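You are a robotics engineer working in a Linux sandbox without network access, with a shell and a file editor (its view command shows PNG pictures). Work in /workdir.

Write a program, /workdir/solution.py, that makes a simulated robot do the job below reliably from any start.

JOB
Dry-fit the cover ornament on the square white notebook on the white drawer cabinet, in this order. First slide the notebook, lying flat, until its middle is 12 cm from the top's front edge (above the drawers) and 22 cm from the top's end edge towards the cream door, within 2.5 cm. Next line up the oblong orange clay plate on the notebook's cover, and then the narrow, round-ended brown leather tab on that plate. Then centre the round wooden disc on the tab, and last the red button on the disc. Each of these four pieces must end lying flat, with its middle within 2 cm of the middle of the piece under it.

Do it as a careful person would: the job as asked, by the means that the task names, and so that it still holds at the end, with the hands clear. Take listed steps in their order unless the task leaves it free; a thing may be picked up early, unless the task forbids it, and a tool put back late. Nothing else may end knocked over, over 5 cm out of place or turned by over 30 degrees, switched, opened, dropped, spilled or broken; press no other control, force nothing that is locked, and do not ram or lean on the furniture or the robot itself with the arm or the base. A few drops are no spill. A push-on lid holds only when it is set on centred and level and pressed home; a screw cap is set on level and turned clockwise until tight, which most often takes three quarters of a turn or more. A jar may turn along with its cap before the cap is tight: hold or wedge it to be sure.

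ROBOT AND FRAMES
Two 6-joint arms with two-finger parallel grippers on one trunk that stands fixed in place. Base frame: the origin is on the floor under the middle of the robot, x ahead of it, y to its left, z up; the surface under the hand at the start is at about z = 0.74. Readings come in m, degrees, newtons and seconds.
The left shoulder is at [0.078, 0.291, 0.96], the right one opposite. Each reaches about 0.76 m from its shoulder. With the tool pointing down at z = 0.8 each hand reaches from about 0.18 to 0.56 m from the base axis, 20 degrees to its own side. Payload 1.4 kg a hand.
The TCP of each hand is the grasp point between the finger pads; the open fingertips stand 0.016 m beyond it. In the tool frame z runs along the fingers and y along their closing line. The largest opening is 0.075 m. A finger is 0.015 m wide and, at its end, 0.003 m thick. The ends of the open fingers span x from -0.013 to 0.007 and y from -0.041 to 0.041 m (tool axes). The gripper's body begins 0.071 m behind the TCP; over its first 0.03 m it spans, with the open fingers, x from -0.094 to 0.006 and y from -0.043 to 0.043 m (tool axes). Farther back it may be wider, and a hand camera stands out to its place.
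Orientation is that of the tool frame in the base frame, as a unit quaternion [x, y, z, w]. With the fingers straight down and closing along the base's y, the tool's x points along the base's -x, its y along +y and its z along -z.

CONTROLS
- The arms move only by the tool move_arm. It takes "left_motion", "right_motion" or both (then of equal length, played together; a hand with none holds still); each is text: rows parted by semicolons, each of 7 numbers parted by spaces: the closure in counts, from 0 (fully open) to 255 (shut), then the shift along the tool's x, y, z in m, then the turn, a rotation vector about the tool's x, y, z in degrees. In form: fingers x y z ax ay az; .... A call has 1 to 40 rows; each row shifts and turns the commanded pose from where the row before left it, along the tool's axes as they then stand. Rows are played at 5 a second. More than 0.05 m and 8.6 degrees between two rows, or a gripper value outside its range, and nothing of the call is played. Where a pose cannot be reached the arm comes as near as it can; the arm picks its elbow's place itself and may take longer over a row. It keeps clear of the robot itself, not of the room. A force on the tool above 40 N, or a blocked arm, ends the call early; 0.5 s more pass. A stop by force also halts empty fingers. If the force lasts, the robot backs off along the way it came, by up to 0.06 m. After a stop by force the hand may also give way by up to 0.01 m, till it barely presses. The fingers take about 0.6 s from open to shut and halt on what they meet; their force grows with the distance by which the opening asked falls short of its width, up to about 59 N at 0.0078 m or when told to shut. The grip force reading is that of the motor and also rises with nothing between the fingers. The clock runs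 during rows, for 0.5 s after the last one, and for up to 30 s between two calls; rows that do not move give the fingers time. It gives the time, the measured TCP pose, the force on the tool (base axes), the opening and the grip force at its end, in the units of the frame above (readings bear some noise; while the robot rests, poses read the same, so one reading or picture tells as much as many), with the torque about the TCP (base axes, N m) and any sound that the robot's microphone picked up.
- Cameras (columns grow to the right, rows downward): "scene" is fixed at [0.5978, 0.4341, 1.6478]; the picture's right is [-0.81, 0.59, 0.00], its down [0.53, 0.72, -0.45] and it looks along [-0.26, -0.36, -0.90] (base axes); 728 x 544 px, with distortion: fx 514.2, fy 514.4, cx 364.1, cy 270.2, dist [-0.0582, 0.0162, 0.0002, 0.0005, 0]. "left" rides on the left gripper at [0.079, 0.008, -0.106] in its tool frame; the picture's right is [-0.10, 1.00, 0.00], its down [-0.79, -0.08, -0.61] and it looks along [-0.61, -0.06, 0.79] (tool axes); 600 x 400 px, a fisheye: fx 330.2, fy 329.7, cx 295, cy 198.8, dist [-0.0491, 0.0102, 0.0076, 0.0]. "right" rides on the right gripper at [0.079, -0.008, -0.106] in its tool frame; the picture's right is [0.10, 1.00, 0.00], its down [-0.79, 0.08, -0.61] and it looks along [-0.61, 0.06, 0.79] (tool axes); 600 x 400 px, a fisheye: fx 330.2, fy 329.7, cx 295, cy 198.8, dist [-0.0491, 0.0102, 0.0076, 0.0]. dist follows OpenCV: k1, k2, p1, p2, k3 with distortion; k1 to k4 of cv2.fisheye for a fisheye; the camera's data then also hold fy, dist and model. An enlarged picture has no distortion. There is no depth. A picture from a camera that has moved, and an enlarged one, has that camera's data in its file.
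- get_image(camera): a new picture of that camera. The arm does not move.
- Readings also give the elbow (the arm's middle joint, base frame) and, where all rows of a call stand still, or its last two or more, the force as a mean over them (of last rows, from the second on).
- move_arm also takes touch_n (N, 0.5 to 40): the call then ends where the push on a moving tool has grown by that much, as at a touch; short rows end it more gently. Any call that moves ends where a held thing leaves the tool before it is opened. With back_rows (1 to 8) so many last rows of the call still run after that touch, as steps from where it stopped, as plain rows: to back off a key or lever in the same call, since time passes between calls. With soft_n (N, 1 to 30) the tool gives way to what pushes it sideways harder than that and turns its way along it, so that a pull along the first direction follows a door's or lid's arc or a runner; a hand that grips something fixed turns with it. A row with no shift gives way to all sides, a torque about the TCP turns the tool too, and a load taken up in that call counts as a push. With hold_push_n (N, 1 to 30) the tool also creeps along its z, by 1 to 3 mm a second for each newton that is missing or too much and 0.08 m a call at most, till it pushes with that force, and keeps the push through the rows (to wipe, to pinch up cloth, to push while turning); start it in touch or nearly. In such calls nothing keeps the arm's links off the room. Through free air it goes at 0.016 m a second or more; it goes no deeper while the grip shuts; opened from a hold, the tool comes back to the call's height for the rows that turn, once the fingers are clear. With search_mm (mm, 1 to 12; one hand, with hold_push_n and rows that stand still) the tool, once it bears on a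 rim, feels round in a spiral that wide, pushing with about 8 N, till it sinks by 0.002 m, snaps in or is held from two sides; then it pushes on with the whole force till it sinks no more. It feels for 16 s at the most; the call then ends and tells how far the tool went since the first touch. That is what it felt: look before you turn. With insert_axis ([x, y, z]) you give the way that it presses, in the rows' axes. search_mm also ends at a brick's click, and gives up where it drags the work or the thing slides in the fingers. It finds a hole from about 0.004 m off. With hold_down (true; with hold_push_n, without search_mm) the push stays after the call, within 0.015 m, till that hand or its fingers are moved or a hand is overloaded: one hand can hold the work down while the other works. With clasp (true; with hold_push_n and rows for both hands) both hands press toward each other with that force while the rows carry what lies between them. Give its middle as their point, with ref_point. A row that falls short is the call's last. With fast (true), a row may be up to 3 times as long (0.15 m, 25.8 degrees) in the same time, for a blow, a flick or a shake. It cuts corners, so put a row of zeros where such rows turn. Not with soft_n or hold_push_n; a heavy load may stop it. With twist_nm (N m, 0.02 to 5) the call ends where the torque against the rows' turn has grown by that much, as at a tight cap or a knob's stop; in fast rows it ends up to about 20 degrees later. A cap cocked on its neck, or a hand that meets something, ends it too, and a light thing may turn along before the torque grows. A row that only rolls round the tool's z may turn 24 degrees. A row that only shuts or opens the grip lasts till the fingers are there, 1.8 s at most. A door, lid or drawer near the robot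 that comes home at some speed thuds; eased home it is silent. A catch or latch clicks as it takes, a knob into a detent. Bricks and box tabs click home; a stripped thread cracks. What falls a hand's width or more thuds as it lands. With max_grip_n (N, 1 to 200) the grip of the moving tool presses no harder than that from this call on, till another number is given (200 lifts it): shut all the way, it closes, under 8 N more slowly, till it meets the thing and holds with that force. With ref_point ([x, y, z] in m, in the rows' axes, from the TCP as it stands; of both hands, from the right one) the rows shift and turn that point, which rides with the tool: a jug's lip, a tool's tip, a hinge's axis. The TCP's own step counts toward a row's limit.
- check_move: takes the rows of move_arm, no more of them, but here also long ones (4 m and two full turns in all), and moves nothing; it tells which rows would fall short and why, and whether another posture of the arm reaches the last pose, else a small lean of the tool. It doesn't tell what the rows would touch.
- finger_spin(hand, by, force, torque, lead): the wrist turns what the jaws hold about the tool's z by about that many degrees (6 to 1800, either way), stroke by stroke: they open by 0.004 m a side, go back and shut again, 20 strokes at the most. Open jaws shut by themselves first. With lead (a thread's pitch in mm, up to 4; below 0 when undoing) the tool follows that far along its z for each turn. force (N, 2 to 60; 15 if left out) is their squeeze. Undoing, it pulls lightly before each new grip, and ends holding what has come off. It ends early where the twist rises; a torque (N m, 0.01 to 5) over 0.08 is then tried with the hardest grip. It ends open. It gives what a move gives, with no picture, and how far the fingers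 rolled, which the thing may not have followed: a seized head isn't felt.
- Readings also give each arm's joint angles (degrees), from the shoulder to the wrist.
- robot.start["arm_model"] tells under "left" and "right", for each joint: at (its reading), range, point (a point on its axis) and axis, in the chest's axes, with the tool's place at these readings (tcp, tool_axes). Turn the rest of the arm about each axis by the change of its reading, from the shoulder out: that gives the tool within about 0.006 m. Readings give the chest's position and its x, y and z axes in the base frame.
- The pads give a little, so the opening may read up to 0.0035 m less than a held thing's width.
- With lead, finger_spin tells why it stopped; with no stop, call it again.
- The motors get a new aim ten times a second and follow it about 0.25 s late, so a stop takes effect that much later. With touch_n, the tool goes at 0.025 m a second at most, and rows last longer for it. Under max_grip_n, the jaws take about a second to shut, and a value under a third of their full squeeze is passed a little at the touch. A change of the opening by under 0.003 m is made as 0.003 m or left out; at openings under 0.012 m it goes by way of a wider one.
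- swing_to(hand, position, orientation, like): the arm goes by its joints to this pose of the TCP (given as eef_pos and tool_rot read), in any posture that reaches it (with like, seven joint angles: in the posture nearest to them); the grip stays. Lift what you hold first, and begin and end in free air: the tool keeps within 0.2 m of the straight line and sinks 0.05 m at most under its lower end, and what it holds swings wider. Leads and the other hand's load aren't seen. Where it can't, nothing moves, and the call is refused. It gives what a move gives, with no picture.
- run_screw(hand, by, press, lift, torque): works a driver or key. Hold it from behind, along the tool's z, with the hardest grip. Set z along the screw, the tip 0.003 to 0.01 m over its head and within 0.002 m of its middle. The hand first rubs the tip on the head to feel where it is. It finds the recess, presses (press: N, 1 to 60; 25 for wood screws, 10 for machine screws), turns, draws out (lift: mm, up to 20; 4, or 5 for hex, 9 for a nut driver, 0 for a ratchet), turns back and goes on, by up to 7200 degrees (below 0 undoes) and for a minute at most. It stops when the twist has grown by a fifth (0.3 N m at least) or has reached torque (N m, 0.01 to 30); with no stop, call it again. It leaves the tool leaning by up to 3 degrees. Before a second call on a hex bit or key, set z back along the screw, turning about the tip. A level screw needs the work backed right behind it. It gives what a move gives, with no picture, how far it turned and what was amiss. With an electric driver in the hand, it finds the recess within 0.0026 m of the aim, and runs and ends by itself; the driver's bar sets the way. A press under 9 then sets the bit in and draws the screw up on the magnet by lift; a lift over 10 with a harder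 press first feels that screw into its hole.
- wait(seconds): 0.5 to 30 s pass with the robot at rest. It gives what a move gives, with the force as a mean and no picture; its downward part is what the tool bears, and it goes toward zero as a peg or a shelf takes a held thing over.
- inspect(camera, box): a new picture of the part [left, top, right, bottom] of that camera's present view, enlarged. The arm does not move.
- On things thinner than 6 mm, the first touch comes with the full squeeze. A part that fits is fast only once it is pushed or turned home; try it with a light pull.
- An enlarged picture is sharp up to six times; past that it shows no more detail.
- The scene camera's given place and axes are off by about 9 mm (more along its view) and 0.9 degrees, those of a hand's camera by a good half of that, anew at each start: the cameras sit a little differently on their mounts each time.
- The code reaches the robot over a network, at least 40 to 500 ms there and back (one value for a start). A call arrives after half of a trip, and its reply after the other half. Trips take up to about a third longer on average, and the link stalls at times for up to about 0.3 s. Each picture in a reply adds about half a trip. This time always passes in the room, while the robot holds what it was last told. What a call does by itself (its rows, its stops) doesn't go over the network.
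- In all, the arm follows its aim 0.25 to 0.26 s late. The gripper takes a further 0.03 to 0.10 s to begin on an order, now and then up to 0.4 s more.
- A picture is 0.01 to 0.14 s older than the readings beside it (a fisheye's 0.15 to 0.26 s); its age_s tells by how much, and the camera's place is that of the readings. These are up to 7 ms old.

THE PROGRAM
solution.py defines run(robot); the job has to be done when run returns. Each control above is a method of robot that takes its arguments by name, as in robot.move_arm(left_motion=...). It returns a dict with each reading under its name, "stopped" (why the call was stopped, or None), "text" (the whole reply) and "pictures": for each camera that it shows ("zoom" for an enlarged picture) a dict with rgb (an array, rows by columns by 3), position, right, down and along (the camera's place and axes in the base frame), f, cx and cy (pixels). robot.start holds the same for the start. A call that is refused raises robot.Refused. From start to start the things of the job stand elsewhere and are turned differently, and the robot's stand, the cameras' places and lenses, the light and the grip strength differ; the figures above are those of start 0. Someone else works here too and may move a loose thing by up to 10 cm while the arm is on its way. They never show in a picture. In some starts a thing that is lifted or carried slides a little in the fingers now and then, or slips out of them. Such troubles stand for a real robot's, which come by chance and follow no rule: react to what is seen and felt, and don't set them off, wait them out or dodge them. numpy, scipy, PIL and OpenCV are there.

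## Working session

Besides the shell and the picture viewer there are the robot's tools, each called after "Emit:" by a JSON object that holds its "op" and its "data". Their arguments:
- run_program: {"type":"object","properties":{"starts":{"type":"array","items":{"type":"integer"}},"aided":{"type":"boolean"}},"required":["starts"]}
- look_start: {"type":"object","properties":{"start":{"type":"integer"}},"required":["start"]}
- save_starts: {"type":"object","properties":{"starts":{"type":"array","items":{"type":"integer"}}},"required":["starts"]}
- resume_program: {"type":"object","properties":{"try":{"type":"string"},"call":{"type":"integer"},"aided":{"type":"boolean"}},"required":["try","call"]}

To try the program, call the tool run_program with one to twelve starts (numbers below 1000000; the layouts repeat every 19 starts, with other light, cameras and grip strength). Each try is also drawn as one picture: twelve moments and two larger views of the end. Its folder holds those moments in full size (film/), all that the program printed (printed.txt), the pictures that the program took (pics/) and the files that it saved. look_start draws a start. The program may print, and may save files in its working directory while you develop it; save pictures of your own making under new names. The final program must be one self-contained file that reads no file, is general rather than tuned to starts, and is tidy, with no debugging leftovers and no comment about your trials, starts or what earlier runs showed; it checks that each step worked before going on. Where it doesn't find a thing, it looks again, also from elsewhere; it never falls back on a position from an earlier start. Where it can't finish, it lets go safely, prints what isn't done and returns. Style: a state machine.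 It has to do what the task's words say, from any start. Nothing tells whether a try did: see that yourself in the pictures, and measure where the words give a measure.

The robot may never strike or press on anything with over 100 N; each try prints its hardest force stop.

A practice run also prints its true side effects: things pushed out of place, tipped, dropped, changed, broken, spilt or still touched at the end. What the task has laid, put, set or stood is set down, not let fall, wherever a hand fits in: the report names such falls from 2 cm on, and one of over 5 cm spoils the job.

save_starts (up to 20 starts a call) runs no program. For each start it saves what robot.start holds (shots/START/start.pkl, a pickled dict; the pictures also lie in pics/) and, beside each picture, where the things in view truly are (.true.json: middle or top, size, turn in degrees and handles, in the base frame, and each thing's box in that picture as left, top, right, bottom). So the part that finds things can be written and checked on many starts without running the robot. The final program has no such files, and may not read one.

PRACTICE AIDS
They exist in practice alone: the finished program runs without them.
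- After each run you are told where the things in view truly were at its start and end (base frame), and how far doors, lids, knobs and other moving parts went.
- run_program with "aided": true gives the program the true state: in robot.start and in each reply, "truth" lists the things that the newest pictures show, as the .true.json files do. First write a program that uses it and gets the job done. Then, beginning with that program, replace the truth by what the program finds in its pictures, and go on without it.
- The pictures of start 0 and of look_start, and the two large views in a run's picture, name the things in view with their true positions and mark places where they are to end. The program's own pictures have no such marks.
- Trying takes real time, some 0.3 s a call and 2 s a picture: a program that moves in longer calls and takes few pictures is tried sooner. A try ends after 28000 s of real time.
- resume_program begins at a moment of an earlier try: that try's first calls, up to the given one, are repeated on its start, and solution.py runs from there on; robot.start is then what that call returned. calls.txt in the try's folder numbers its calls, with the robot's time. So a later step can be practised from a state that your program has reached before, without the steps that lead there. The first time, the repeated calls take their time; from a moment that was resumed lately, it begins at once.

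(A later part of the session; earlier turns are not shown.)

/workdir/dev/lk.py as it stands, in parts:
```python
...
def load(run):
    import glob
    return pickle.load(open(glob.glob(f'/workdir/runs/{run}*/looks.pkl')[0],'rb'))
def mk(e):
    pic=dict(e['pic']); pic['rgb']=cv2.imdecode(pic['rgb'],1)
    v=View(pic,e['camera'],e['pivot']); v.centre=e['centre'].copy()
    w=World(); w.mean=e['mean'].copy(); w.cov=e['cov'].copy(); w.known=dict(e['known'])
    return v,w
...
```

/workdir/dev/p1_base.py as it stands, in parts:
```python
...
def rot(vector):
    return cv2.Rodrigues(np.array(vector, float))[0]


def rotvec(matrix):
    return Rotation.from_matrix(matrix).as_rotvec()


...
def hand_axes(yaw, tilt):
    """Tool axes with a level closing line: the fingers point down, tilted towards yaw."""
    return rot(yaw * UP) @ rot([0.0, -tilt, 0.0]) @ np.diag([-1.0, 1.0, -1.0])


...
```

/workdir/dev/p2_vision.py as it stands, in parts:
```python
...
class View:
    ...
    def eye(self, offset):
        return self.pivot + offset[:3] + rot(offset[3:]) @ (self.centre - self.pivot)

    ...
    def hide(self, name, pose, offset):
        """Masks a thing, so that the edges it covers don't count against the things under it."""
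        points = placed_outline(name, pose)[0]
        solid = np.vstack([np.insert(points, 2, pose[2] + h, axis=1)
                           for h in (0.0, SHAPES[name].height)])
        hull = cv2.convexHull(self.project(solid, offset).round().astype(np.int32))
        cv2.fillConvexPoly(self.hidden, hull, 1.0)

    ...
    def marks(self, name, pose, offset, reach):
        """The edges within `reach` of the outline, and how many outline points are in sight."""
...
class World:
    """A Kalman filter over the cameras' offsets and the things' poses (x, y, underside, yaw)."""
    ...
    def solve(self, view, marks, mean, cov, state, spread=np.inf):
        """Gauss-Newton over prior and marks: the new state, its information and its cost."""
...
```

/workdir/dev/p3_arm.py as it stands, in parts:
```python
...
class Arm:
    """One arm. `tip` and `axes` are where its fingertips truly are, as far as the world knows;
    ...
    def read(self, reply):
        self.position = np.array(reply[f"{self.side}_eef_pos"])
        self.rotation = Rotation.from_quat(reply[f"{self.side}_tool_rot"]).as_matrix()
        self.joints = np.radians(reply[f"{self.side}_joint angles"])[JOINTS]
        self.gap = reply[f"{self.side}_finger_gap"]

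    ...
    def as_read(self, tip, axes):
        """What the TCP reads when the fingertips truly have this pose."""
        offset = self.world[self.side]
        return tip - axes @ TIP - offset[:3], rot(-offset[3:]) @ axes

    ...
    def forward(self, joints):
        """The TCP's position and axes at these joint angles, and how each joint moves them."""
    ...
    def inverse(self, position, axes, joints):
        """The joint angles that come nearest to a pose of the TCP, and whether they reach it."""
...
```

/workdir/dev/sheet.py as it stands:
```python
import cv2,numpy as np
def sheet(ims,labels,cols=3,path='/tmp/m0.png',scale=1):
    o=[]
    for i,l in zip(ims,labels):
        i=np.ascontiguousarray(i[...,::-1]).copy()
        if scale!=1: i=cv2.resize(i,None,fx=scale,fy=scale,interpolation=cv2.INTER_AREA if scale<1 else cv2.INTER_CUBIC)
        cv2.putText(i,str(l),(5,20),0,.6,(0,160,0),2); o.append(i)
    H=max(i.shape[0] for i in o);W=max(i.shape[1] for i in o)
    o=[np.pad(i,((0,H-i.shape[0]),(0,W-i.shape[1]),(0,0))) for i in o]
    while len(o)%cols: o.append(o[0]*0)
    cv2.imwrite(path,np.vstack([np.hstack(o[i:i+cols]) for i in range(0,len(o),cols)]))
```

```bash
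cd /workdir/dev; python lk.py 007_start1:26,27,29,30,31,32 cols=2; awk '/LOOK 28 /,/LOOK 33 /' ../runs/007_start1/dev.txt | cut -c1-170; python - <<'E'
from lk import *
L=load('007_start1')
for i in range(25,36): print(i,{n:(v[:3]*1000).round() for n,v in L[i]['truth'].items() if n in('plate','tab','disc','button')})
E
```

```text
  LOOK 28 call 190 left 0.2s but36[-2,4] | drop [] missed [] off [-2.9  2.7  3.1] [ 0.8 -2.2  2.3] 
STATE grasp button spot None left tilt 0 yaw -30->-39 gap 44 off [0. 0.]
     mv 191 l nudge<lower<grasp tip [315.8 158.2 752.1] lag [0.6 1.8 3.9] [0.3 0.1 0.3] gap 43.9 F [-1.6, 2.0, 2.5]
     mv 192 l nudge<lower<grasp tip [316.2 158.1 747.2] lag [0.4 1.8 3.7] [0.3 0.1 0.4] gap 43.9 F [-1.0, 0.2, 0.8]
     mv 193 l nudge<lower<grasp tip [317.  157.5 744.1] lag [1.1 1.3 3.6] [ 0.1 -0.   0.3] gap 43.9 F [-0.8, 0.7, 1.5]
     mv 194 l nudge<lower<grasp tip [316.8 157.4 743.5] lag [1.  1.2 6. ] [ 0.1 -0.   0.4] gap 43.9 F [-2.0, 1.7, 2.5]
     mv 195 l nudge<lower<grasp tip [316.8 157.3 743.4] lag [1.  1.1 8.9] [ 0.1 -0.   0.4] gap 43.9 F [-1.6, 1.1, 5.8]
     mv 196 l set_gap<grasp tip [318.2 158.8 743.2] lag [2.3 2.4 8.7] [ 0.5 -0.4  0.1] gap 28.8 F [-0.7, 0.2, 5.2]
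STATE carry button spot None left tilt 0 yaw -30->-39 gap 44 off [0. 0.]
     mv 197 l nudge<rise<carry tip [313.6 161.3 785.4] lag [-2.1  4.8 -3.4] [0.9 0.6 0.1] gap 28.8 F [-0.9, -0.8, -1.7]
     mv 198 l go<carry tip [464.   62.9 787.6] lag [-1.6  4.   0.7] [0.5 0.8 0.5] gap 28.8 F [3.6, -2.3, 0.8]
  LOOK 29 call 199 left 0.3s tab22[-1,6,3d] dis59[-1,3] | drop ['notebook'] missed [] off [ 6.1 -7.3  5.5] [-0.2 -3.7  4.1] hold [-1.9  0.3  0.9] 0
     mv 200 l nudge<rise<carrying_poses tip [478.5  48.9 804.6] lag [3.  0.5 4.8] [-0.3 -0.6  0.4] gap 28.8 F [-4.0, 2.2, 2.3]
     mv 201 l go<carry tip [410.7  16.5 796.9] lag [-1.2  3.3 -0.9] [ 0.5  0.2 -0.2] gap 28.8 F [-7.8, 6.7, -1.4]
  LOOK 30 call 202 left 0.5s  | drop [] missed ['disc'] off [ 6.1 -7.3  5.5] [-0.2 -3.7  4.1] hold [ 1.2 -0.2 -0.4] 0
     mv 203 l nudge<settle<carry tip [418.3   9.4 798.5] lag [2.7 0.8 4.4] [-0.1 -0.6  0.1] gap 28.8 F [4.7, -3.4, 0.0]
     mv 204 l nudge<settle<carry tip [415.5  11.8 793.1] lag [3.2 1.3 3.8] [ 0.  -0.6  0.2] gap 28.8 F [1.6, -0.5, 1.0]
  LOOK 31 call 205 left 0.4s not74[-1,3,1d] pla28[-2,2,0d] | drop [] missed ['disc'] off [-0.9 -1.2 -1.7] [ 0.4 -2.1  3.4] hold [ 2.5 -0.4 -0.7] 0
     mv 206 l nudge<settle<carry tip [413.   13.3 790.3] lag [1.7 2.6 4. ] [-0.2 -0.4 -0.1] gap 28.8 F [0.5, 0.7, 0.6]
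     mv 207 l nudge<settle<carry tip [416.2  10.2 791.8] lag [2.8 1.3 4.5] [-0.3 -0.4  0.1] gap 28.8 F [1.3, 0.0, 1.3]
  LOOK 32 call 208 left 0.5s not71[-1,3,1d] | drop [] missed ['disc'] off [-1.4 -1.1 -2.1] [ 0.3 -2.2  3.4] hold [ 2.3 -0.4 -0.7] 0
STATE place button spot None left tilt 0 yaw -30->-39 gap 44 off [0. 0.]
     mv 209 l nudge<lower<place tip [414.3  11.7 785.4] lag [1.7 2.  3.9] [-0.1 -0.1  0.1] gap 28.8 F [-0.2, 0.5, 0.5]
     mv 210 l nudge<lower<place tip [415.3  10.7 784.4] lag [2.7 1.1 6. ] [-0.3 -0.4  0.1] gap 28.8 F [0.5, -0.1, 0.8]
     mv 211 l nudge<lower<place tip [415.3  10.7 782.2] lag [2.6 1.1 6.8] [-0.4 -0.5  0.1] gap 28.8 F [0.3, -0.3, 1.9]
     mv 212 l nudge<lower<place tip [415.3  10.5 779.9] lag [2.6 0.9 7.5] [-0.4 -0.5  0.1] gap 28.8 F [-0.6, -0.1, 1.1]
     mv 213 l nudge<lower<place tip [415.5   9.6 777.5] lag [2.8 0.1 8.1] [-0.5 -0.5  0.1] gap 28.8 F [0.2, -0.4, 2.1]
     mv 214 l nudge<lower<place tip [415.6   9.9 775. ] lag [2.9 0.4 8.6] [-0.5 -0.5  0.1] gap 28.8 F [-0.1, 0.6, 1.7]
     mv 215 l nudge<lower<place tip [415.    9.9 769.8] lag [2.4 0.3 6.4] [-0.3 -0.4  0.1] gap 28.8 F [1.6, 0.1, 0.9]
     mv 216 l nudge<lower<place tip [415.4   9.8 768.5] lag [2.7 0.2 8.1] [-0.5 -0.4  0.1] gap 28.8 F [2.3, -1.5, 1.0]
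     mv 217 l nudge<lower<place tip [415.4   9.8 767.5] lag [ 2.7  0.2 10.1] [-0.5 -0.4  0.1] gap 28.8 F [1.8, -0.7, 2.4]
     mv 218 l nudge<lower<place tip [415.4   9.7 767.3] lag [ 2.7  0.1 12.9] [-0.5 -0.4  0.1] gap 28.8 F [0.7, -0.7, 3.7]
     mv 219 l nudge<bear<ease tip [413.5  11.6 768.9] lag [ 1.   1.9 -0.4] [-0.   0.1  0.1] gap 28.8 F [-1.3, 0.7, 0.1]
     mv 220 l nudge<ease<release tip [413.1  12.1 770.7] lag [ 0.6  2.4 -0.6] [-0.   0.1  0.1] gap 28.8 F [-2.8, 1.9, 0.0]
     mv 221 l set_gap<release<place tip [413.2  12.  771.1] lag [ 0.7  2.3 -0.2] [-0.   0.1  0.1] gap 40.8 F [-4.0, 3.5, 0.0]
     mv 222 l nudge<rise<place tip [412.7  12.9 824.8] lag [ 0.4  3.  -7.9] [0.7 1.  0. ] gap 40.8 F [0.1, 0.5, -0.6]
STATE check button spot None left tilt 0 yaw -30->-39 gap 44 off [0. 0.]
     mv 223 l set_gap<overlook<check tip [412.8  12.5 825.6] lag [ 0.5  2.7 -7.1] [0.5 0.8 0. ] gap 74.9 F [5.5, -3.7, -0.9]
     mv 224 l go<travel<overlook tip [391.9  30.4 866.5] lag [ 2.1  0.5 -6.3] [0.4 0.9 0. ] gap 74.9 F [5.4, -2.9, 1.4]
  LOOK 33 call 225 left 1.2s not93[-1,1,0d] pla19[-1,1,0d] but33[-3,4] cor20[1,2,0d] | drop [] missed ['disc', 'tab'] off [-0.6 -2.9 -1.2] [ 0.  -2.   2.9] 
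25 {'plate': array([419.,  11., 760.]), 'tab': array([416.,   9., 768.]), 'disc': array([419.,  11., 784.]), 'button': array([319., 154., 740.])}
26 {'plate': array([419.,  11., 760.]), 'tab': array([412.,   5., 768.]), 'disc': array([415.,   9., 770.]), 'button': array([319., 154., 740.])}
27 {'plate': array([419.,  11., 760.]), 'tab': array([412.,   5., 768.]), 'disc': array([415.,   9., 770.]), 'button': array([319., 154., 740.])}
28 {'plate': array([419.,  11., 760.]), 'tab': array([412.,   5., 768.]), 'disc': array([415.,   9., 770.]), 'button': array([319., 154., 740.])}
29 {'plate': array([419.,  11., 760.]), 'tab': array([412.,   5., 768.]), 'disc': array([415.,   9., 770.]), 'button': array([478.,  51., 793.])}
30 {'plate': array([419.,  11., 760.]), 'tab': array([378.,  -9., 760.]), 'disc': array([380.,  -6., 760.]), 'button': array([395.,  29., 782.])}
31 {'plate': array([419.,  11., 760.]), 'tab': array([378.,  -9., 760.]), 'disc': array([380.,  -6., 760.]), 'button': array([407.,  17., 785.])}
32 {'plate': array([419.,  11., 760.]), 'tab': array([378.,  -9., 760.]), 'disc': array([380.,  -6., 760.]), 'button': array([415.,   9., 792.])}
33 {'plate': array([419.,  11., 760.]), 'tab': array([376.,  -9., 760.]), 'disc': array([370.,  -8., 760.]), 'button': array([412.,  11., 768.])}
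34 {'plate': array([419.,  11., 760.]), 'tab': array([376.,  -9., 760.]), 'disc': array([370.,  -8., 760.]), 'button': array([412.,  11., 768.])}
35 {'plate': array([419.,  11., 760.]), 'tab': array([376.,  -9., 760.]), 'disc': array([370.,  -8., 760.]), 'button': array([412.,  11., 768.])}
```

View /tmp/m0.png

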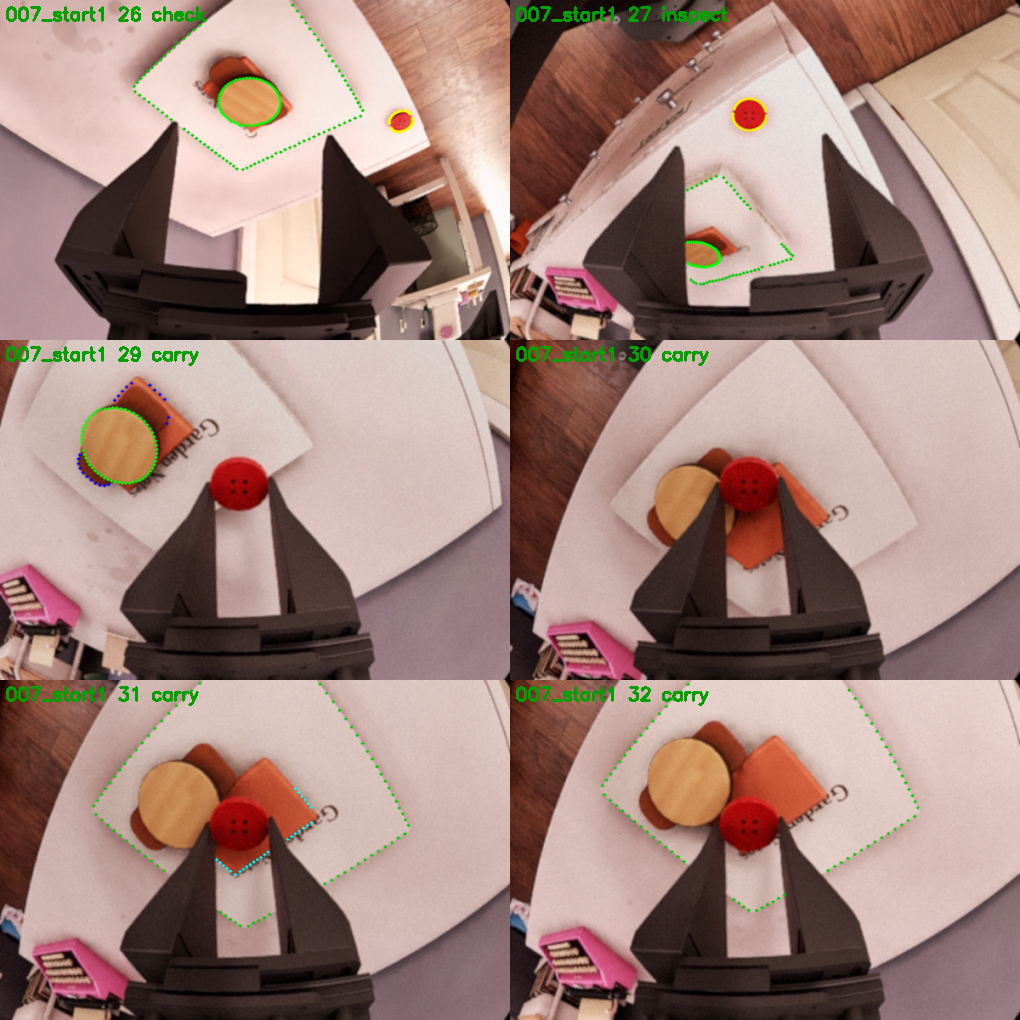

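```bash
cd /workdir/dev; cat > off.py <<'E'
from lk import *
# true camera offset per look, from the things' true poses
def true_offset(e):
    v,w=mk(e); w.mean=e['after'].copy(); cov=np.eye(len(w.mean))*1e-9
    cam=w.slot[v.camera]; cov[cam,cam]=np.diag([.02]*3+[.08]*3)**2
    names=[n for n in e['seen'] if n!='corner']
    if e['held']: v.hide(*e['held'],w[v.camera])
    for n in names:
        t=e['truth'][n][:4].copy(); w.mean[w.slot[n]]=t
    st=w.mean.copy()
    for reach in (.006,.004,.003,.002):
        mk_={n:v.marks(n,st[w.slot[n]],st[cam],reach)[0] for n in names}; mk_={n:m for n,m in mk_.items() if len(m.index)>8}
        if not mk_: return None,None
        st,inf,c=w.solve(v,mk_,w.mean,cov,st,spread=reach*500)
    return st[cam],np.sqrt(np.diag(np.linalg.inv(inf))[cam])
if __name__=='__main__':
  for run in sys.argv[1:]:
    L=load(run); prev={}
    for i,e in enumerate(L):
        if e['held']:
            n,p=e['held']; t=e['truth'][n]
            w=World(); sl=w.slot[e['camera']]
            R=np.array([e['pic'][k] for k in ('right','down','along')]).T
            print(run,i,e['camera'][0],n[:3],'read',e['pivot']*1000,'true-read',(t[:3]-e['pivot'])*1000,'true-est(before)',(t[:3]-p[:3])*1000,'tilt',t[4],'doff',(e['after'][sl]-e['mean'][sl])[:3]*1000)
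E
python off.py 007_start1 007_start0 007_start2 | cut -c1-170
```

```text
007_start1 11 r pla read [467.8  -1.7 780.5] true-read [ -0.8  -4.3 -20.5] true-est(before) [ 6.6 -3.7 -4.6] tilt 2.0 doff [ 4.4 -2.3 -5.9]
007_start1 12 r pla read [417.2  16.3 790.9] true-read [ -1.2  -4.3 -20.9] true-est(before) [ 2.6 -1.6  2.2] tilt 2.0 doff [-0.6  1.2 -1.1]
007_start1 13 r pla read [418.9  14.4 792. ] true-read [ -1.9  -3.4 -20. ] true-est(before) [ 2.7 -1.8  4.6] tilt 2.0 doff [-0.1  1.2  0.3]
007_start1 17 r tab read [352.9  29.4 801.8] true-read [ -0.9  -5.4 -19.8] true-est(before) [ 3.7 -4.5 -4.7] tilt 1.0 doff [ 1.1 -3.1 -1.6]
007_start1 18 r tab read [418.7  19.5 808.4] true-read [ -1.7  -4.5 -19.4] true-est(before) [ 1.7 -0.5 -2.8] tilt 0.0 doff [ 0.  -0.  -1.1]
007_start1 19 r tab read [419.2  16.2 804. ] true-read [ -2.2  -4.2 -19. ] true-est(before) [ 1.3 -0.2 -1.3] tilt 1.0 doff [-0.5  0.5 -0.4]
007_start1 23 r dis read [466.8 -36.9 794.7] true-read [  2.2  -0.1 -20.7] true-est(before) [ 1.2 -1.9 -0.2] tilt 2.0 doff [-0.5 -0.3 -0.3]
007_start1 24 r dis read [412.2   8.3 804.2] true-read [  1.8   0.7 -20.2] true-est(before) [ 1.7 -1.1  0.3] tilt 2.0 doff [-1.4 -0.4  2.9]
007_start1 25 r dis read [416.7  10.7 803.5] true-read [  2.3   0.3 -19.5] true-est(before) [ 3.7 -0.4 -2.5] tilt 1.0 doff [-0.3  0.   0.1]
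007_start1 29 l but read [468.7  58.8 800.4] true-read [ 9.3 -7.8 -7.4] true-est(before) [ 12.4 -11.    6.4] tilt 3.0 doff [  9.  -10.    2.3]
007_start1 30 l but read [406.2  22.4 807.4] true-read [-11.2   6.6 -25.4] true-est(before) [-14.7  11.9 -15.3] tilt 4.0 doff [0. 0. 0.]
007_start1 31 l but read [410.9  17.8 803.7] true-read [ -3.9  -0.8 -18.7] true-est(before) [-6.4  4.  -8.9] tilt 1.0 doff [-7.   6.1 -7.2]
007_start1 32 l but read [418.7  10.2 809.5] true-read [ -3.7  -1.2 -17.5] true-est(before) [ 0.8 -2.4 -0.4] tilt 1.0 doff [-0.5  0.1 -0.4]
007_start1 38 l but read [346.9  80.1 801.2] true-read [ -9.9  -0.1 -17.2] true-est(before) [ 0.2 -1.6  1.4] tilt 1.0 doff [1.7 0.1 2.8]
007_start1 39 l but read [375.  145.6 796. ] true-read [ -9.    0.4 -17. ] true-est(before) [-0.8 -1.1 -0.7] tilt 2.0 doff [0. 0. 0.]
007_start1 40 l but read [373.1 147.3 768.5] true-read [ -9.1   0.7 -16.5] true-est(before) [-1.  -0.5 -0.4] tilt 2.0 doff [-0.6 -0.2 -0.8]
007_start0 10 r pla read [434.8 -13.4 789.7] true-read [-13.8  -1.6 -19.7] true-est(before) [ -6.   -3.8 -15.1] tilt 3.0 doff [-0.8 -2.2 -2.4]
007_start0 11 r pla read [424.8  61.5 789. ] true-read [-13.8  -1.5 -21. ] true-est(before) [ -5.2  -1.6 -14. ] tilt 3.0 doff [-1.2  0.5 -2.2]
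007_start0 12 r pla read [425.4  59.8 785.9] true-read [-15.4  -0.8 -21.9] true-est(before) [ -5.6  -1.3 -12.7] tilt 3.0 doff [-0.6  0.7 -0. ]
007_start0 19 r tab read [416.9 -11.9 803.5] true-read [  0.1  -1.1 -18.5] true-est(before) [-5.4 -8.1 -3.5] tilt 1.0 doff [-3.7 -0.9  1.6]
007_start0 20 r tab read [409.2  58.  809.4] true-read [ -0.2  -1.  -19.4] true-est(before) [-2.1 -7.3 -5.9] tilt 0.0 doff [ 0.9  1.  -5.4]
007_start0 21 r tab read [410.5  51.2 800.9] true-read [ -1.5  -0.2 -19.9] true-est(before) [-4.1 -7.2 -1. ] tilt 1.0 doff [-1.   1.   0.2]
007_start0 25 r dis read [457.4   3.6 796.9] true-read [  4.6   3.4 -19.9] true-est(before) [-2.2 -8.9 -1.8] tilt 1.0 doff [-1.1  0.1 -0.8]
007_start0 26 r dis read [400.3  46.7 806.1] true-read [  3.7   4.3 -20.1] true-est(before) [-1.5 -8.2 -1.6] tilt 1.0 doff [-0.2 -1.9  1.3]
007_start0 27 r dis read [405.5  45.  804.7] true-read [  2.5   6.  -19.7] true-est(before) [-2.2 -3.6 -3.2] tilt 0.0 doff [-1.3  0.5  0.5]
007_start0 32 l but read [462.6 100.2 806. ] true-read [ -3.6  -0.2 -17. ] true-est(before) [ -5.1 -11.7  -2.4] tilt 1.0 doff [-0.4 -2.7 -3. ]
007_start0 33 l but read [412.9  51.3 809.7] true-read [ -4.9  -1.3 -17.7] true-est(before) [ -5.1 -10.8  -0.9] tilt 1.0 doff [-0.5 -1.1 -0.9]
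007_start0 34 l but read [408.7  48.8 811.5] true-read [ -4.7  -1.8 -17.5] true-est(before) [ -4.9 -10.    0.4] tilt 1.0 doff [-0.3  0.2 -0.2]
007_start2 21 r pla read [465.1   3.6 781.7] true-read [ -0.1 -16.6 -20.7] true-est(before) [  8.  -13.   -5.5] tilt 1.0 doff [ 7.4 -4.9 -0.9]
007_start2 22 r pla read [402.7  18.3 788. ] true-read [  2.3 -15.3 -20. ] true-est(before) [ 3.2 -6.5 -4. ] tilt 1.0 doff [-2.4  0.1 -5.1]
007_start2 23 r pla read [407.7  23.2 793.2] true-read [  2.3 -15.2 -22.2] true-est(before) [ 5.3 -6.9 -1. ] tilt 2.0 doff [-0.7  0.1 -0.6]
007_start2 27 r tab read [464.1   6.2 789.8] true-read [  0.9 -14.2 -22.8] true-est(before) [  3.8 -12.7  -5.2] tilt 3.0 doff [-2.8 -7.7 -1.3]
007_start2 28 r tab read [412.1  23.1 799.7] true-read [  0.9 -15.1 -23.7] true-est(before) [ 6.7 -7.3 -3.6] tilt 3.0 doff [6.6 4.1 3. ]
007_start2 29 r tab read [407.8  20.8 797.9] true-read [  3.2 -12.8 -20.9] true-est(before) [  0.7 -10.1  -5.8] tilt 3.0 doff [-1.3  0.   0.8]
007_start2 34 r dis read [459.6 -38.1 799.7] true-read [  4.4  -5.9 -21.7] true-est(before) [  5.1 -12.7   0.3] tilt 3.0 doff [ 0.4 -3.6  3.6]
007_start2 35 r dis read [401.9  10.8 801.6] true-read [  6.1  -6.8 -21.6] true-est(before) [  6.  -10.2  -3.1] tilt 1.0 doff [-0.6 -3.7 -0.1]
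007_start2 36 r dis read [403.2  15.7 801.7] true-read [  6.8  -6.7 -21.7] true-est(before) [ 7.4 -6.  -3.6] tilt 1.0 doff [ 0.1 -0.7  0.2]
007_start2 41 l but read [465.4  56.  805.7] true-read [ -2.4   2.  -16.7] true-est(before) [ 6.  -9.  -2.1] tilt 1.0 doff [ 1.1 -1.9 -3.1]
007_start2 42 l but read [409.8  10.6 809.5] true-read [ -2.8   2.4 -19.5] true-est(before) [ 4.1 -7.  -1.4] tilt 2.0 doff [ 0.4  0.1 -1.6]
007_start2 43 l but read [411.    8.5 813.4] true-read [ -2.    2.5 -18.4] true-est(before) [ 4.7 -7.1  1.2] tilt 2.0 doff [ 0.2 -0.   0. ]
```

```bash
cd /workdir/dev; python - <<'E'
from lk import *
L=load('007_start1')
print(L[29]['pic'].keys())
for i in (17,18,27,28,29,30,31,32,38,39):
    e=L[i]; p=e['pic']; R=np.array([p[k] for k in ('right','down','along')]).T
    print(i,'cam',np.array(p['position'])*1000,'pivot',e['pivot']*1000,'cam-pivot in cam axes',R.T@(p['position']-e['pivot'])*1000,'age',p.get('age_s'))
E
sed -n 195,210p ../runs/007_start1/calls.txt | cut -c1-260
```

```text
dict_keys(['position', 'right', 'down', 'along', 'f', 'cx', 'cy', 'fy', 'dist', 'model', 'age_s', 'rgb'])
17 cam [355.7 -48.9 909.7] pivot [352.9  29.4 801.8] cam-pivot in cam axes [   0.5    1.9 -133.3] age 0.229
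18 cam [420.1 -59.8 915.5] pivot [418.7  19.5 808.4] cam-pivot in cam axes [   0.8    1.8 -133.2] age 0.249
27 cam [239.2 224.7 963.9] pivot [298.2 176.2 855.9] cam-pivot in cam axes [  -0.4    1.4 -132.3] age 0.201
28 cam [261.7 204.5 877.7] pivot [320.8 154.5 770.1] cam-pivot in cam axes [  -0.4    1.3 -132.5] age 0.219
29 cam [420.5 116.4 907.9] pivot [468.7  58.8 800.4] cam-pivot in cam axes [   0.6    3.8 -131.1] age 0.215
30 cam [361.5  81.3 917.5] pivot [406.2  22.4 807.4] cam-pivot in cam axes [   0.1    2.2 -132.6] age 0.206
31 cam [364.3  77.2 912.7] pivot [410.9  17.8 803.7] cam-pivot in cam axes [  -0.6    1.5 -132.6] age 0.21
32 cam [369.7  70.2 916.9] pivot [418.7  10.2 809.5] cam-pivot in cam axes [  -0.5    1.7 -132.4] age 0.198
38 cam [287.9 125.6 910.6] pivot [346.9  80.1 801.2] cam-pivot in cam axes [  -0.2    1.3 -132.4] age 0.211
39 cam [317.3 190.3 906.8] pivot [375.  145.6 796. ] cam-pivot in cam axes [  -0.3    1.2 -132.7] age 0.215
195 267.9 s move_arm
196 271.0 s move_arm
197 272.8 s move_arm
198 275.5 s move_arm
199 275.6 s get_image
200 277.0 s move_arm
201 278.7 s move_arm
202 278.8 s get_image
203 280.5 s move_arm
204 281.5 s move_arm
205 281.6 s get_image
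206 283.2 s move_arm
207 284.2 s move_arm
208 284.4 s get_image
209 286.0 s move_arm
210 287.1 s move_arm
```

```bash
cd /workdir/dev; cut -c1-200 ../runs/007_start3/dev.txt; python lk.py 007_start3:0,1,2,3,4,5 cols=3 s=0.7
```

```text
STATE survey None spot None 
     mv 1 r go<travel<survey tip [ 358.5 -189.   914.2] lag [-1.2  1.  -5.8] [-0.1  1.  -0. ] gap 75.0 F [0.4, 1.6, -1.8]
  LOOK 0 call 2 right 1.9s pla70*[10,6,-2d] tab52*[8,10,-2d] | drop [] missed ['notebook', 'disc', 'button', 'corner'] off [ 0.2  0.1 -5.1] [-0.5  2.3  0. ] 
     mv 3 r go<travel<park tip [ 280.2 -322.2  928.8] lag [ 0.3 -2.1 -1.2] [-0.2  0.3  0. ] gap 75.0 F [3.0, -0.1, 1.7]
     mv 4 l go<travel<survey tip [452.6  42.  918.9] lag [2.4 2.1 8.9] [-0.5 -0.6 -0.1] gap 75.0 F [5.8, -2.5, 3.2]
  LOOK 1 call 5 left 1.3s not69*[-2,13,-0d] dis57*[-4,13] but36*[-3,12] cor40*[-1,12,1d] | drop [] missed [] off [-0.8  1.  -5. ] [-1.2 -2.2 -0.1] 
     mv 6 l go<travel<survey tip [419.4 139.3 905.2] lag [-0.5 -0.9 -4.8] [ 0.5  0.3 -0. ] gap 75.0 F [4.7, -3.2, 1.7]
  LOOK 2 call 7 left 0.3s not91[3,9,1d] pla23[4,10,-1d] dis60[4,11] cor31*[5,-52,1d] | drop [] missed [] off [ 3.1  0.4 -1. ] [-3.  -1.2  0. ] 
     mv 8 l go<travel<survey tip [341.4 100.6 915.8] lag [ 1.5  0.5 -4.2] [ 0.2  0.6 -0.2] gap 75.0 F [3.2, -1.1, -0.9]
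  LOOK 3 call 9 left 0.8s not72[0,11,1d] pla70[3,8,-0d] tab54[2,8,-0d] but36[-1,11] | drop [] missed ['corner'] off [-2.5  6.3  1.6] [-4.1 -1.5 -0. ] 
     mv 10 l go<travel<park tip [257.7 436.8 929.6] lag [-2.2 -3.1 -0.4] [-0.5  0.3  0.1] gap 75.0 F [-3.7, -2.9, -0.6]
     mv 11 r go<travel<survey tip [419.4 -43.2 903.4] lag [-0.6 -3.3  3.4] [ 0.5 -0.2  0.2] gap 75.0 F [-4.5, -4.8, -1.7]
  LOOK 4 call 12 right 0.9s not51[-8,13,2d] pla70[4,9,2d] dis58[-1,13] but36[-11,8] cor52*[-9,5,1d] | drop [] missed [] off [ 3.7 -1.7 -3.7] [-5.7  4.8  3.4] 
     mv 13 r go<travel<park tip [ 282.2 -320.5  928.5] lag [ 2.2 -0.5 -1.5] [-0.2  0.1  0.1] gap 75.0 F [4.2, 0.4, 0.6]
  LOOK 5 call 14 scene 0.8s not56[-2,10,1d] pla70[5,6,1d] tab54[5,4,1d] dis56[3,9] but36[-4,7] | drop [] missed ['corner'] off [-11.5   7.1  -2.9] [-0.5  0.9  0.3] 
     mv 15 r go<travel<survey tip [298.2 -99.5 911. ] lag [-1.8  0.3  1. ] [ 0.5 -0.   0.1] gap 75.0 F [-4.4, -4.5, -2.3]
  LOOK 6 call 16 right 0.8s pla44[5,6,1d] tab47[4,5,1d] dis58[3,9] but36[-3,7] | drop ['notebook'] missed ['corner'] off [ 6.6 -6.5 -3. ] [-4.4  3.9  2.6] 
     mv 17 r go<travel<survey tip [ 435.6 -138.2  902.8] lag [-4.4  1.7  2.8] [0.4 0.1 0.1] gap 75.0 F [-2.2, -0.1, -0.2]
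  LOOK 7 call 18 right 0.8s not96[-2,8,1d] pla70[3,6,0d] tab22[3,6,0d] dis54[1,8] | drop [] missed ['corner'] off [ 1.   3.2 -2.9] [-4.7  5.   2.1] 
     mv 19 r go<travel<park tip [ 281.5 -320.8  928.3] lag [ 1.5 -0.7 -1.7] [-0.5  0.2  0. ] gap 75.0 F [3.4, 1.3, 0.0]
     mv 20 l go<travel<survey tip [440.7 -10.1 901.2] lag [-4.5  2.4  1.2] [ 0.4  0.7 -0.3] gap 75.0 F [3.2, -2.3, 0.4]
  LOOK 8 call 21 left 0.8s tab43[2,6,0d] | drop [] missed ['corner'] off [ 1.1 -3.1  5.5] [-10.   -6.4   1.8] 
     mv 22 l go<travel<park tip [257.4 436.3 930.3] lag [-2.7 -3.6  0.3] [-0.2 -0.2  0.3] gap 75.0 F [-1.2, 0.0, -0.3]
     mv 23 r go<travel<survey tip [ 397.8 -179.8  919.7] lag [-2.2  0.1 -0.3] [ 0.3 -0.  -0.7] gap 75.0 F [-4.2, -2.5, -2.0]
  LOOK 9 call 24 right 0.8s not93[-1,8,1d] pla70[3,7,0d] tab54[2,6,0d] dis59[1,8] cor28[1,4,0d] | drop [] missed [] off [3.3 0.3 1.4] [-4.6  5.1  2.2] 
STATE choose None spot None 
STATE inspect notebook spot [415.9  64.7] left tilt 5 yaw -30->-30 gap 75 off [-0.  0.]
     mv 25 r go<travel<park tip [ 284.2 -319.9  930.4] lag [4.2 0.2 0.4] [-0.5  0.2  0.8] gap 75.0 F [3.2, 0.5, 0.5]
STATE give_up notebook spot [415.9  64.7] left tilt 5 yaw -30->-30 gap 75 off [-0.  0.]
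mounts left [3, 4] [-3.8 -1.  -2.1]
mounts right [4, 3] [-1.1  2.3  9.8]
final {'notebook': array([528.6, 148.1]), 'plate': array([ 478.7, -173.9]), 'tab': array([ 382.8, -177.6]), 'disc': array([547.3, -45. ]), 'button': array([335.2, 241.8]), 'corner': array([295.6, 284.
```

View /tmp/m0.png

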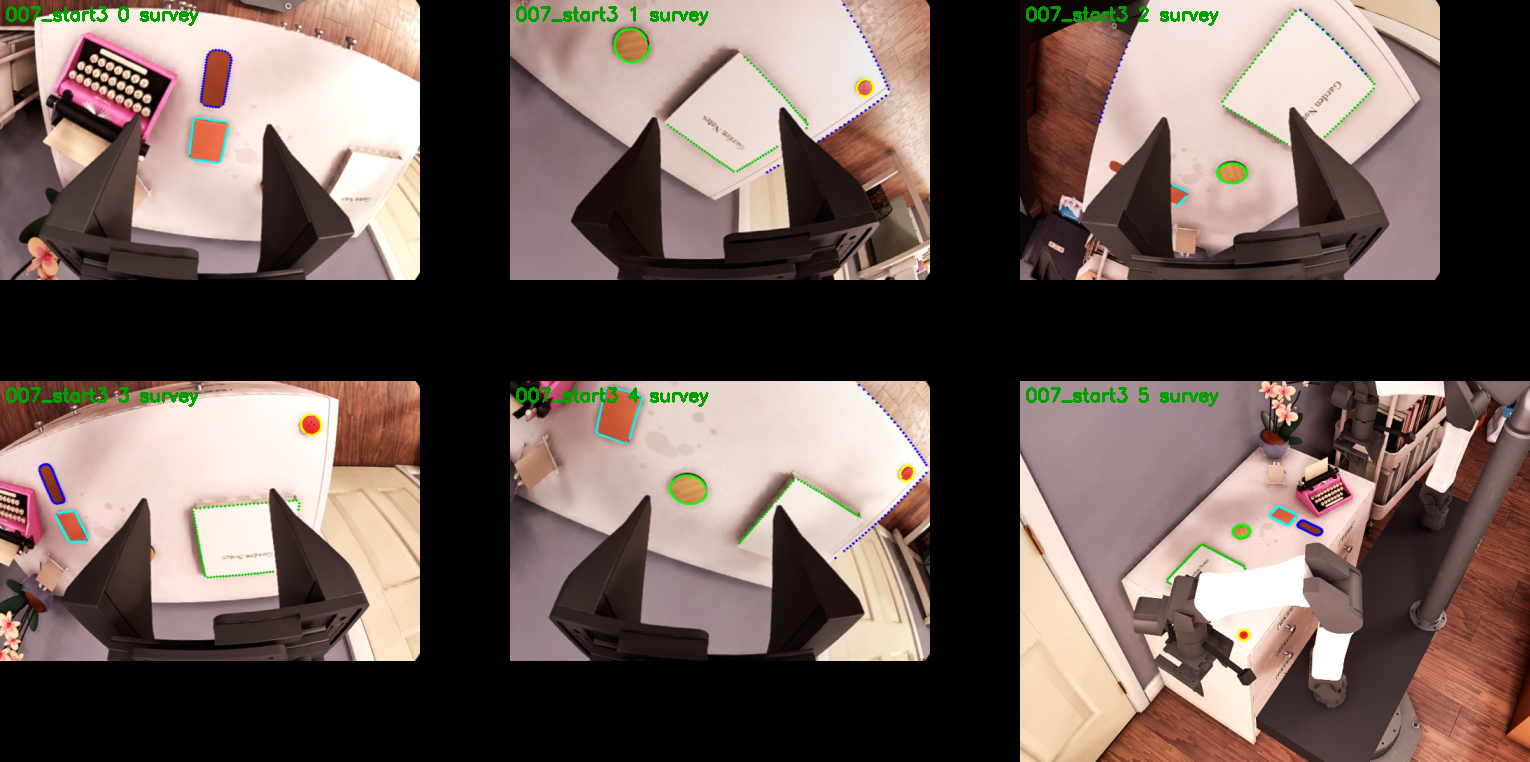

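```bash
cd /workdir/dev; cat ed.py; python - <<'E'
import pickle
exec(open('p1_base.py').read()+open('p2_vision.py').read()+open('p3_arm.py').read())
np.set_printoptions(precision=1,suppress=True,linewidth=200)
class R: start=pickle.load(open('/workdir/shots/3/start.pkl','rb'))
w=World(); a=Arm(R,w,'left')
print(np.degrees(a.limits))
w.mean[w.slot['left']]=[0.001,-.003,.005,*np.radians([-10,-6.4,1.8])]
s,sa=a.as_read(np.array([.257,.436,.93]),hand_axes(0,0)); p,ax=a.as_read(np.array([.495,.167,.88]),hand_axes(np.radians(-30),np.radians(5)))
tw=rotvec(ax@sa.T); j=a.home
for sh in np.linspace(0,1,14):
    pose=s+sh*(p-s),rot(sh*tw)@sa
    j,ok=a.inverse(*pose,j); f=a.forward(j)
    print(ok,np.degrees(j),(f[0]-pose[0])*1000,np.degrees(rotvec(f[1]@pose[1].T)))
E
```

```text
def edit(path, *pairs):
    s=open(path).read()
    for a,b in zip(pairs[::2],pairs[1::2]):
        assert s.count(a)==1,(s.count(a),a)
        s=s.replace(a,b)
    open(path,'w').write(s)
def between(path,a,b,new):
    s=open(path).read()
    assert s.count(a)==1,(s.count(a),a)
    i=s.index(a); j=s.index(b,i+len(a)) if b else len(s)
    open(path,'w').write(s[:i]+new+s[j:])
[[-146.3  -86.3    3.7  -86.3    3.7 -116.3]
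 [ 171.3  116.3  173.3   86.3  176.3  116.3]]
True [-22.8   3.7 111.7  66.5 101.7 -24.4] [-0.  0.  0.] [ 0.  0. -0.]
True [-17.5   5.9 110.2  66.6 101.3 -21.3] [-0. -0. -0.] [ 0. -0. -0.]
True [-12.5   8.5 108.   66.8 100.8 -18.6] [-0. -0. -0.] [ 0. -0. -0.]
True [ -7.9  11.5 105.3  67.  100.3 -16.3] [-0. -0. -0.] [ 0. -0. -0.]
True [ -3.7  14.9 101.9  67.4  99.8 -14.4] [-0. -0. -0.] [ 0. -0. -0.]
True [  0.2  18.6  98.   67.9  99.3 -12.9] [-0.  0. -0.] [ 0. -0. -0.]
True [  3.6  22.6  93.3  68.8  98.9 -11.8] [-0.  0. -0.] [ 0. -0. -0.]
True [  6.8  26.9  88.   70.   98.4 -11. ] [-0.  0. -0.] [ 0. -0. -0.]
True [  9.6  31.4  81.9  71.6  98.  -10.5] [-0.  0. -0.] [-0. -0. -0.]
True [ 12.1  36.4  74.8  73.7  97.6 -10.3] [-0.  0. -0.] [-0. -0. -0.]
True [ 14.4  42.   66.4  76.5  97.3 -10.3] [-0.  0. -0.] [-0. -0. -0.]
True [ 16.5  48.4  56.1  80.3  96.9 -10.6] [-0.1  0.  -0. ] [-0. -0. -0.]
True [ 18.4  56.7  41.7  86.3  96.6 -11.1] [-0.  0. -0.] [-0. -0. -0.]
False [ 20.1  70.2  15.1  86.3  96.3 -11.8] [ 44.3 -16.1  -3.8] [ -4.4 -12.1  -0.1]
```

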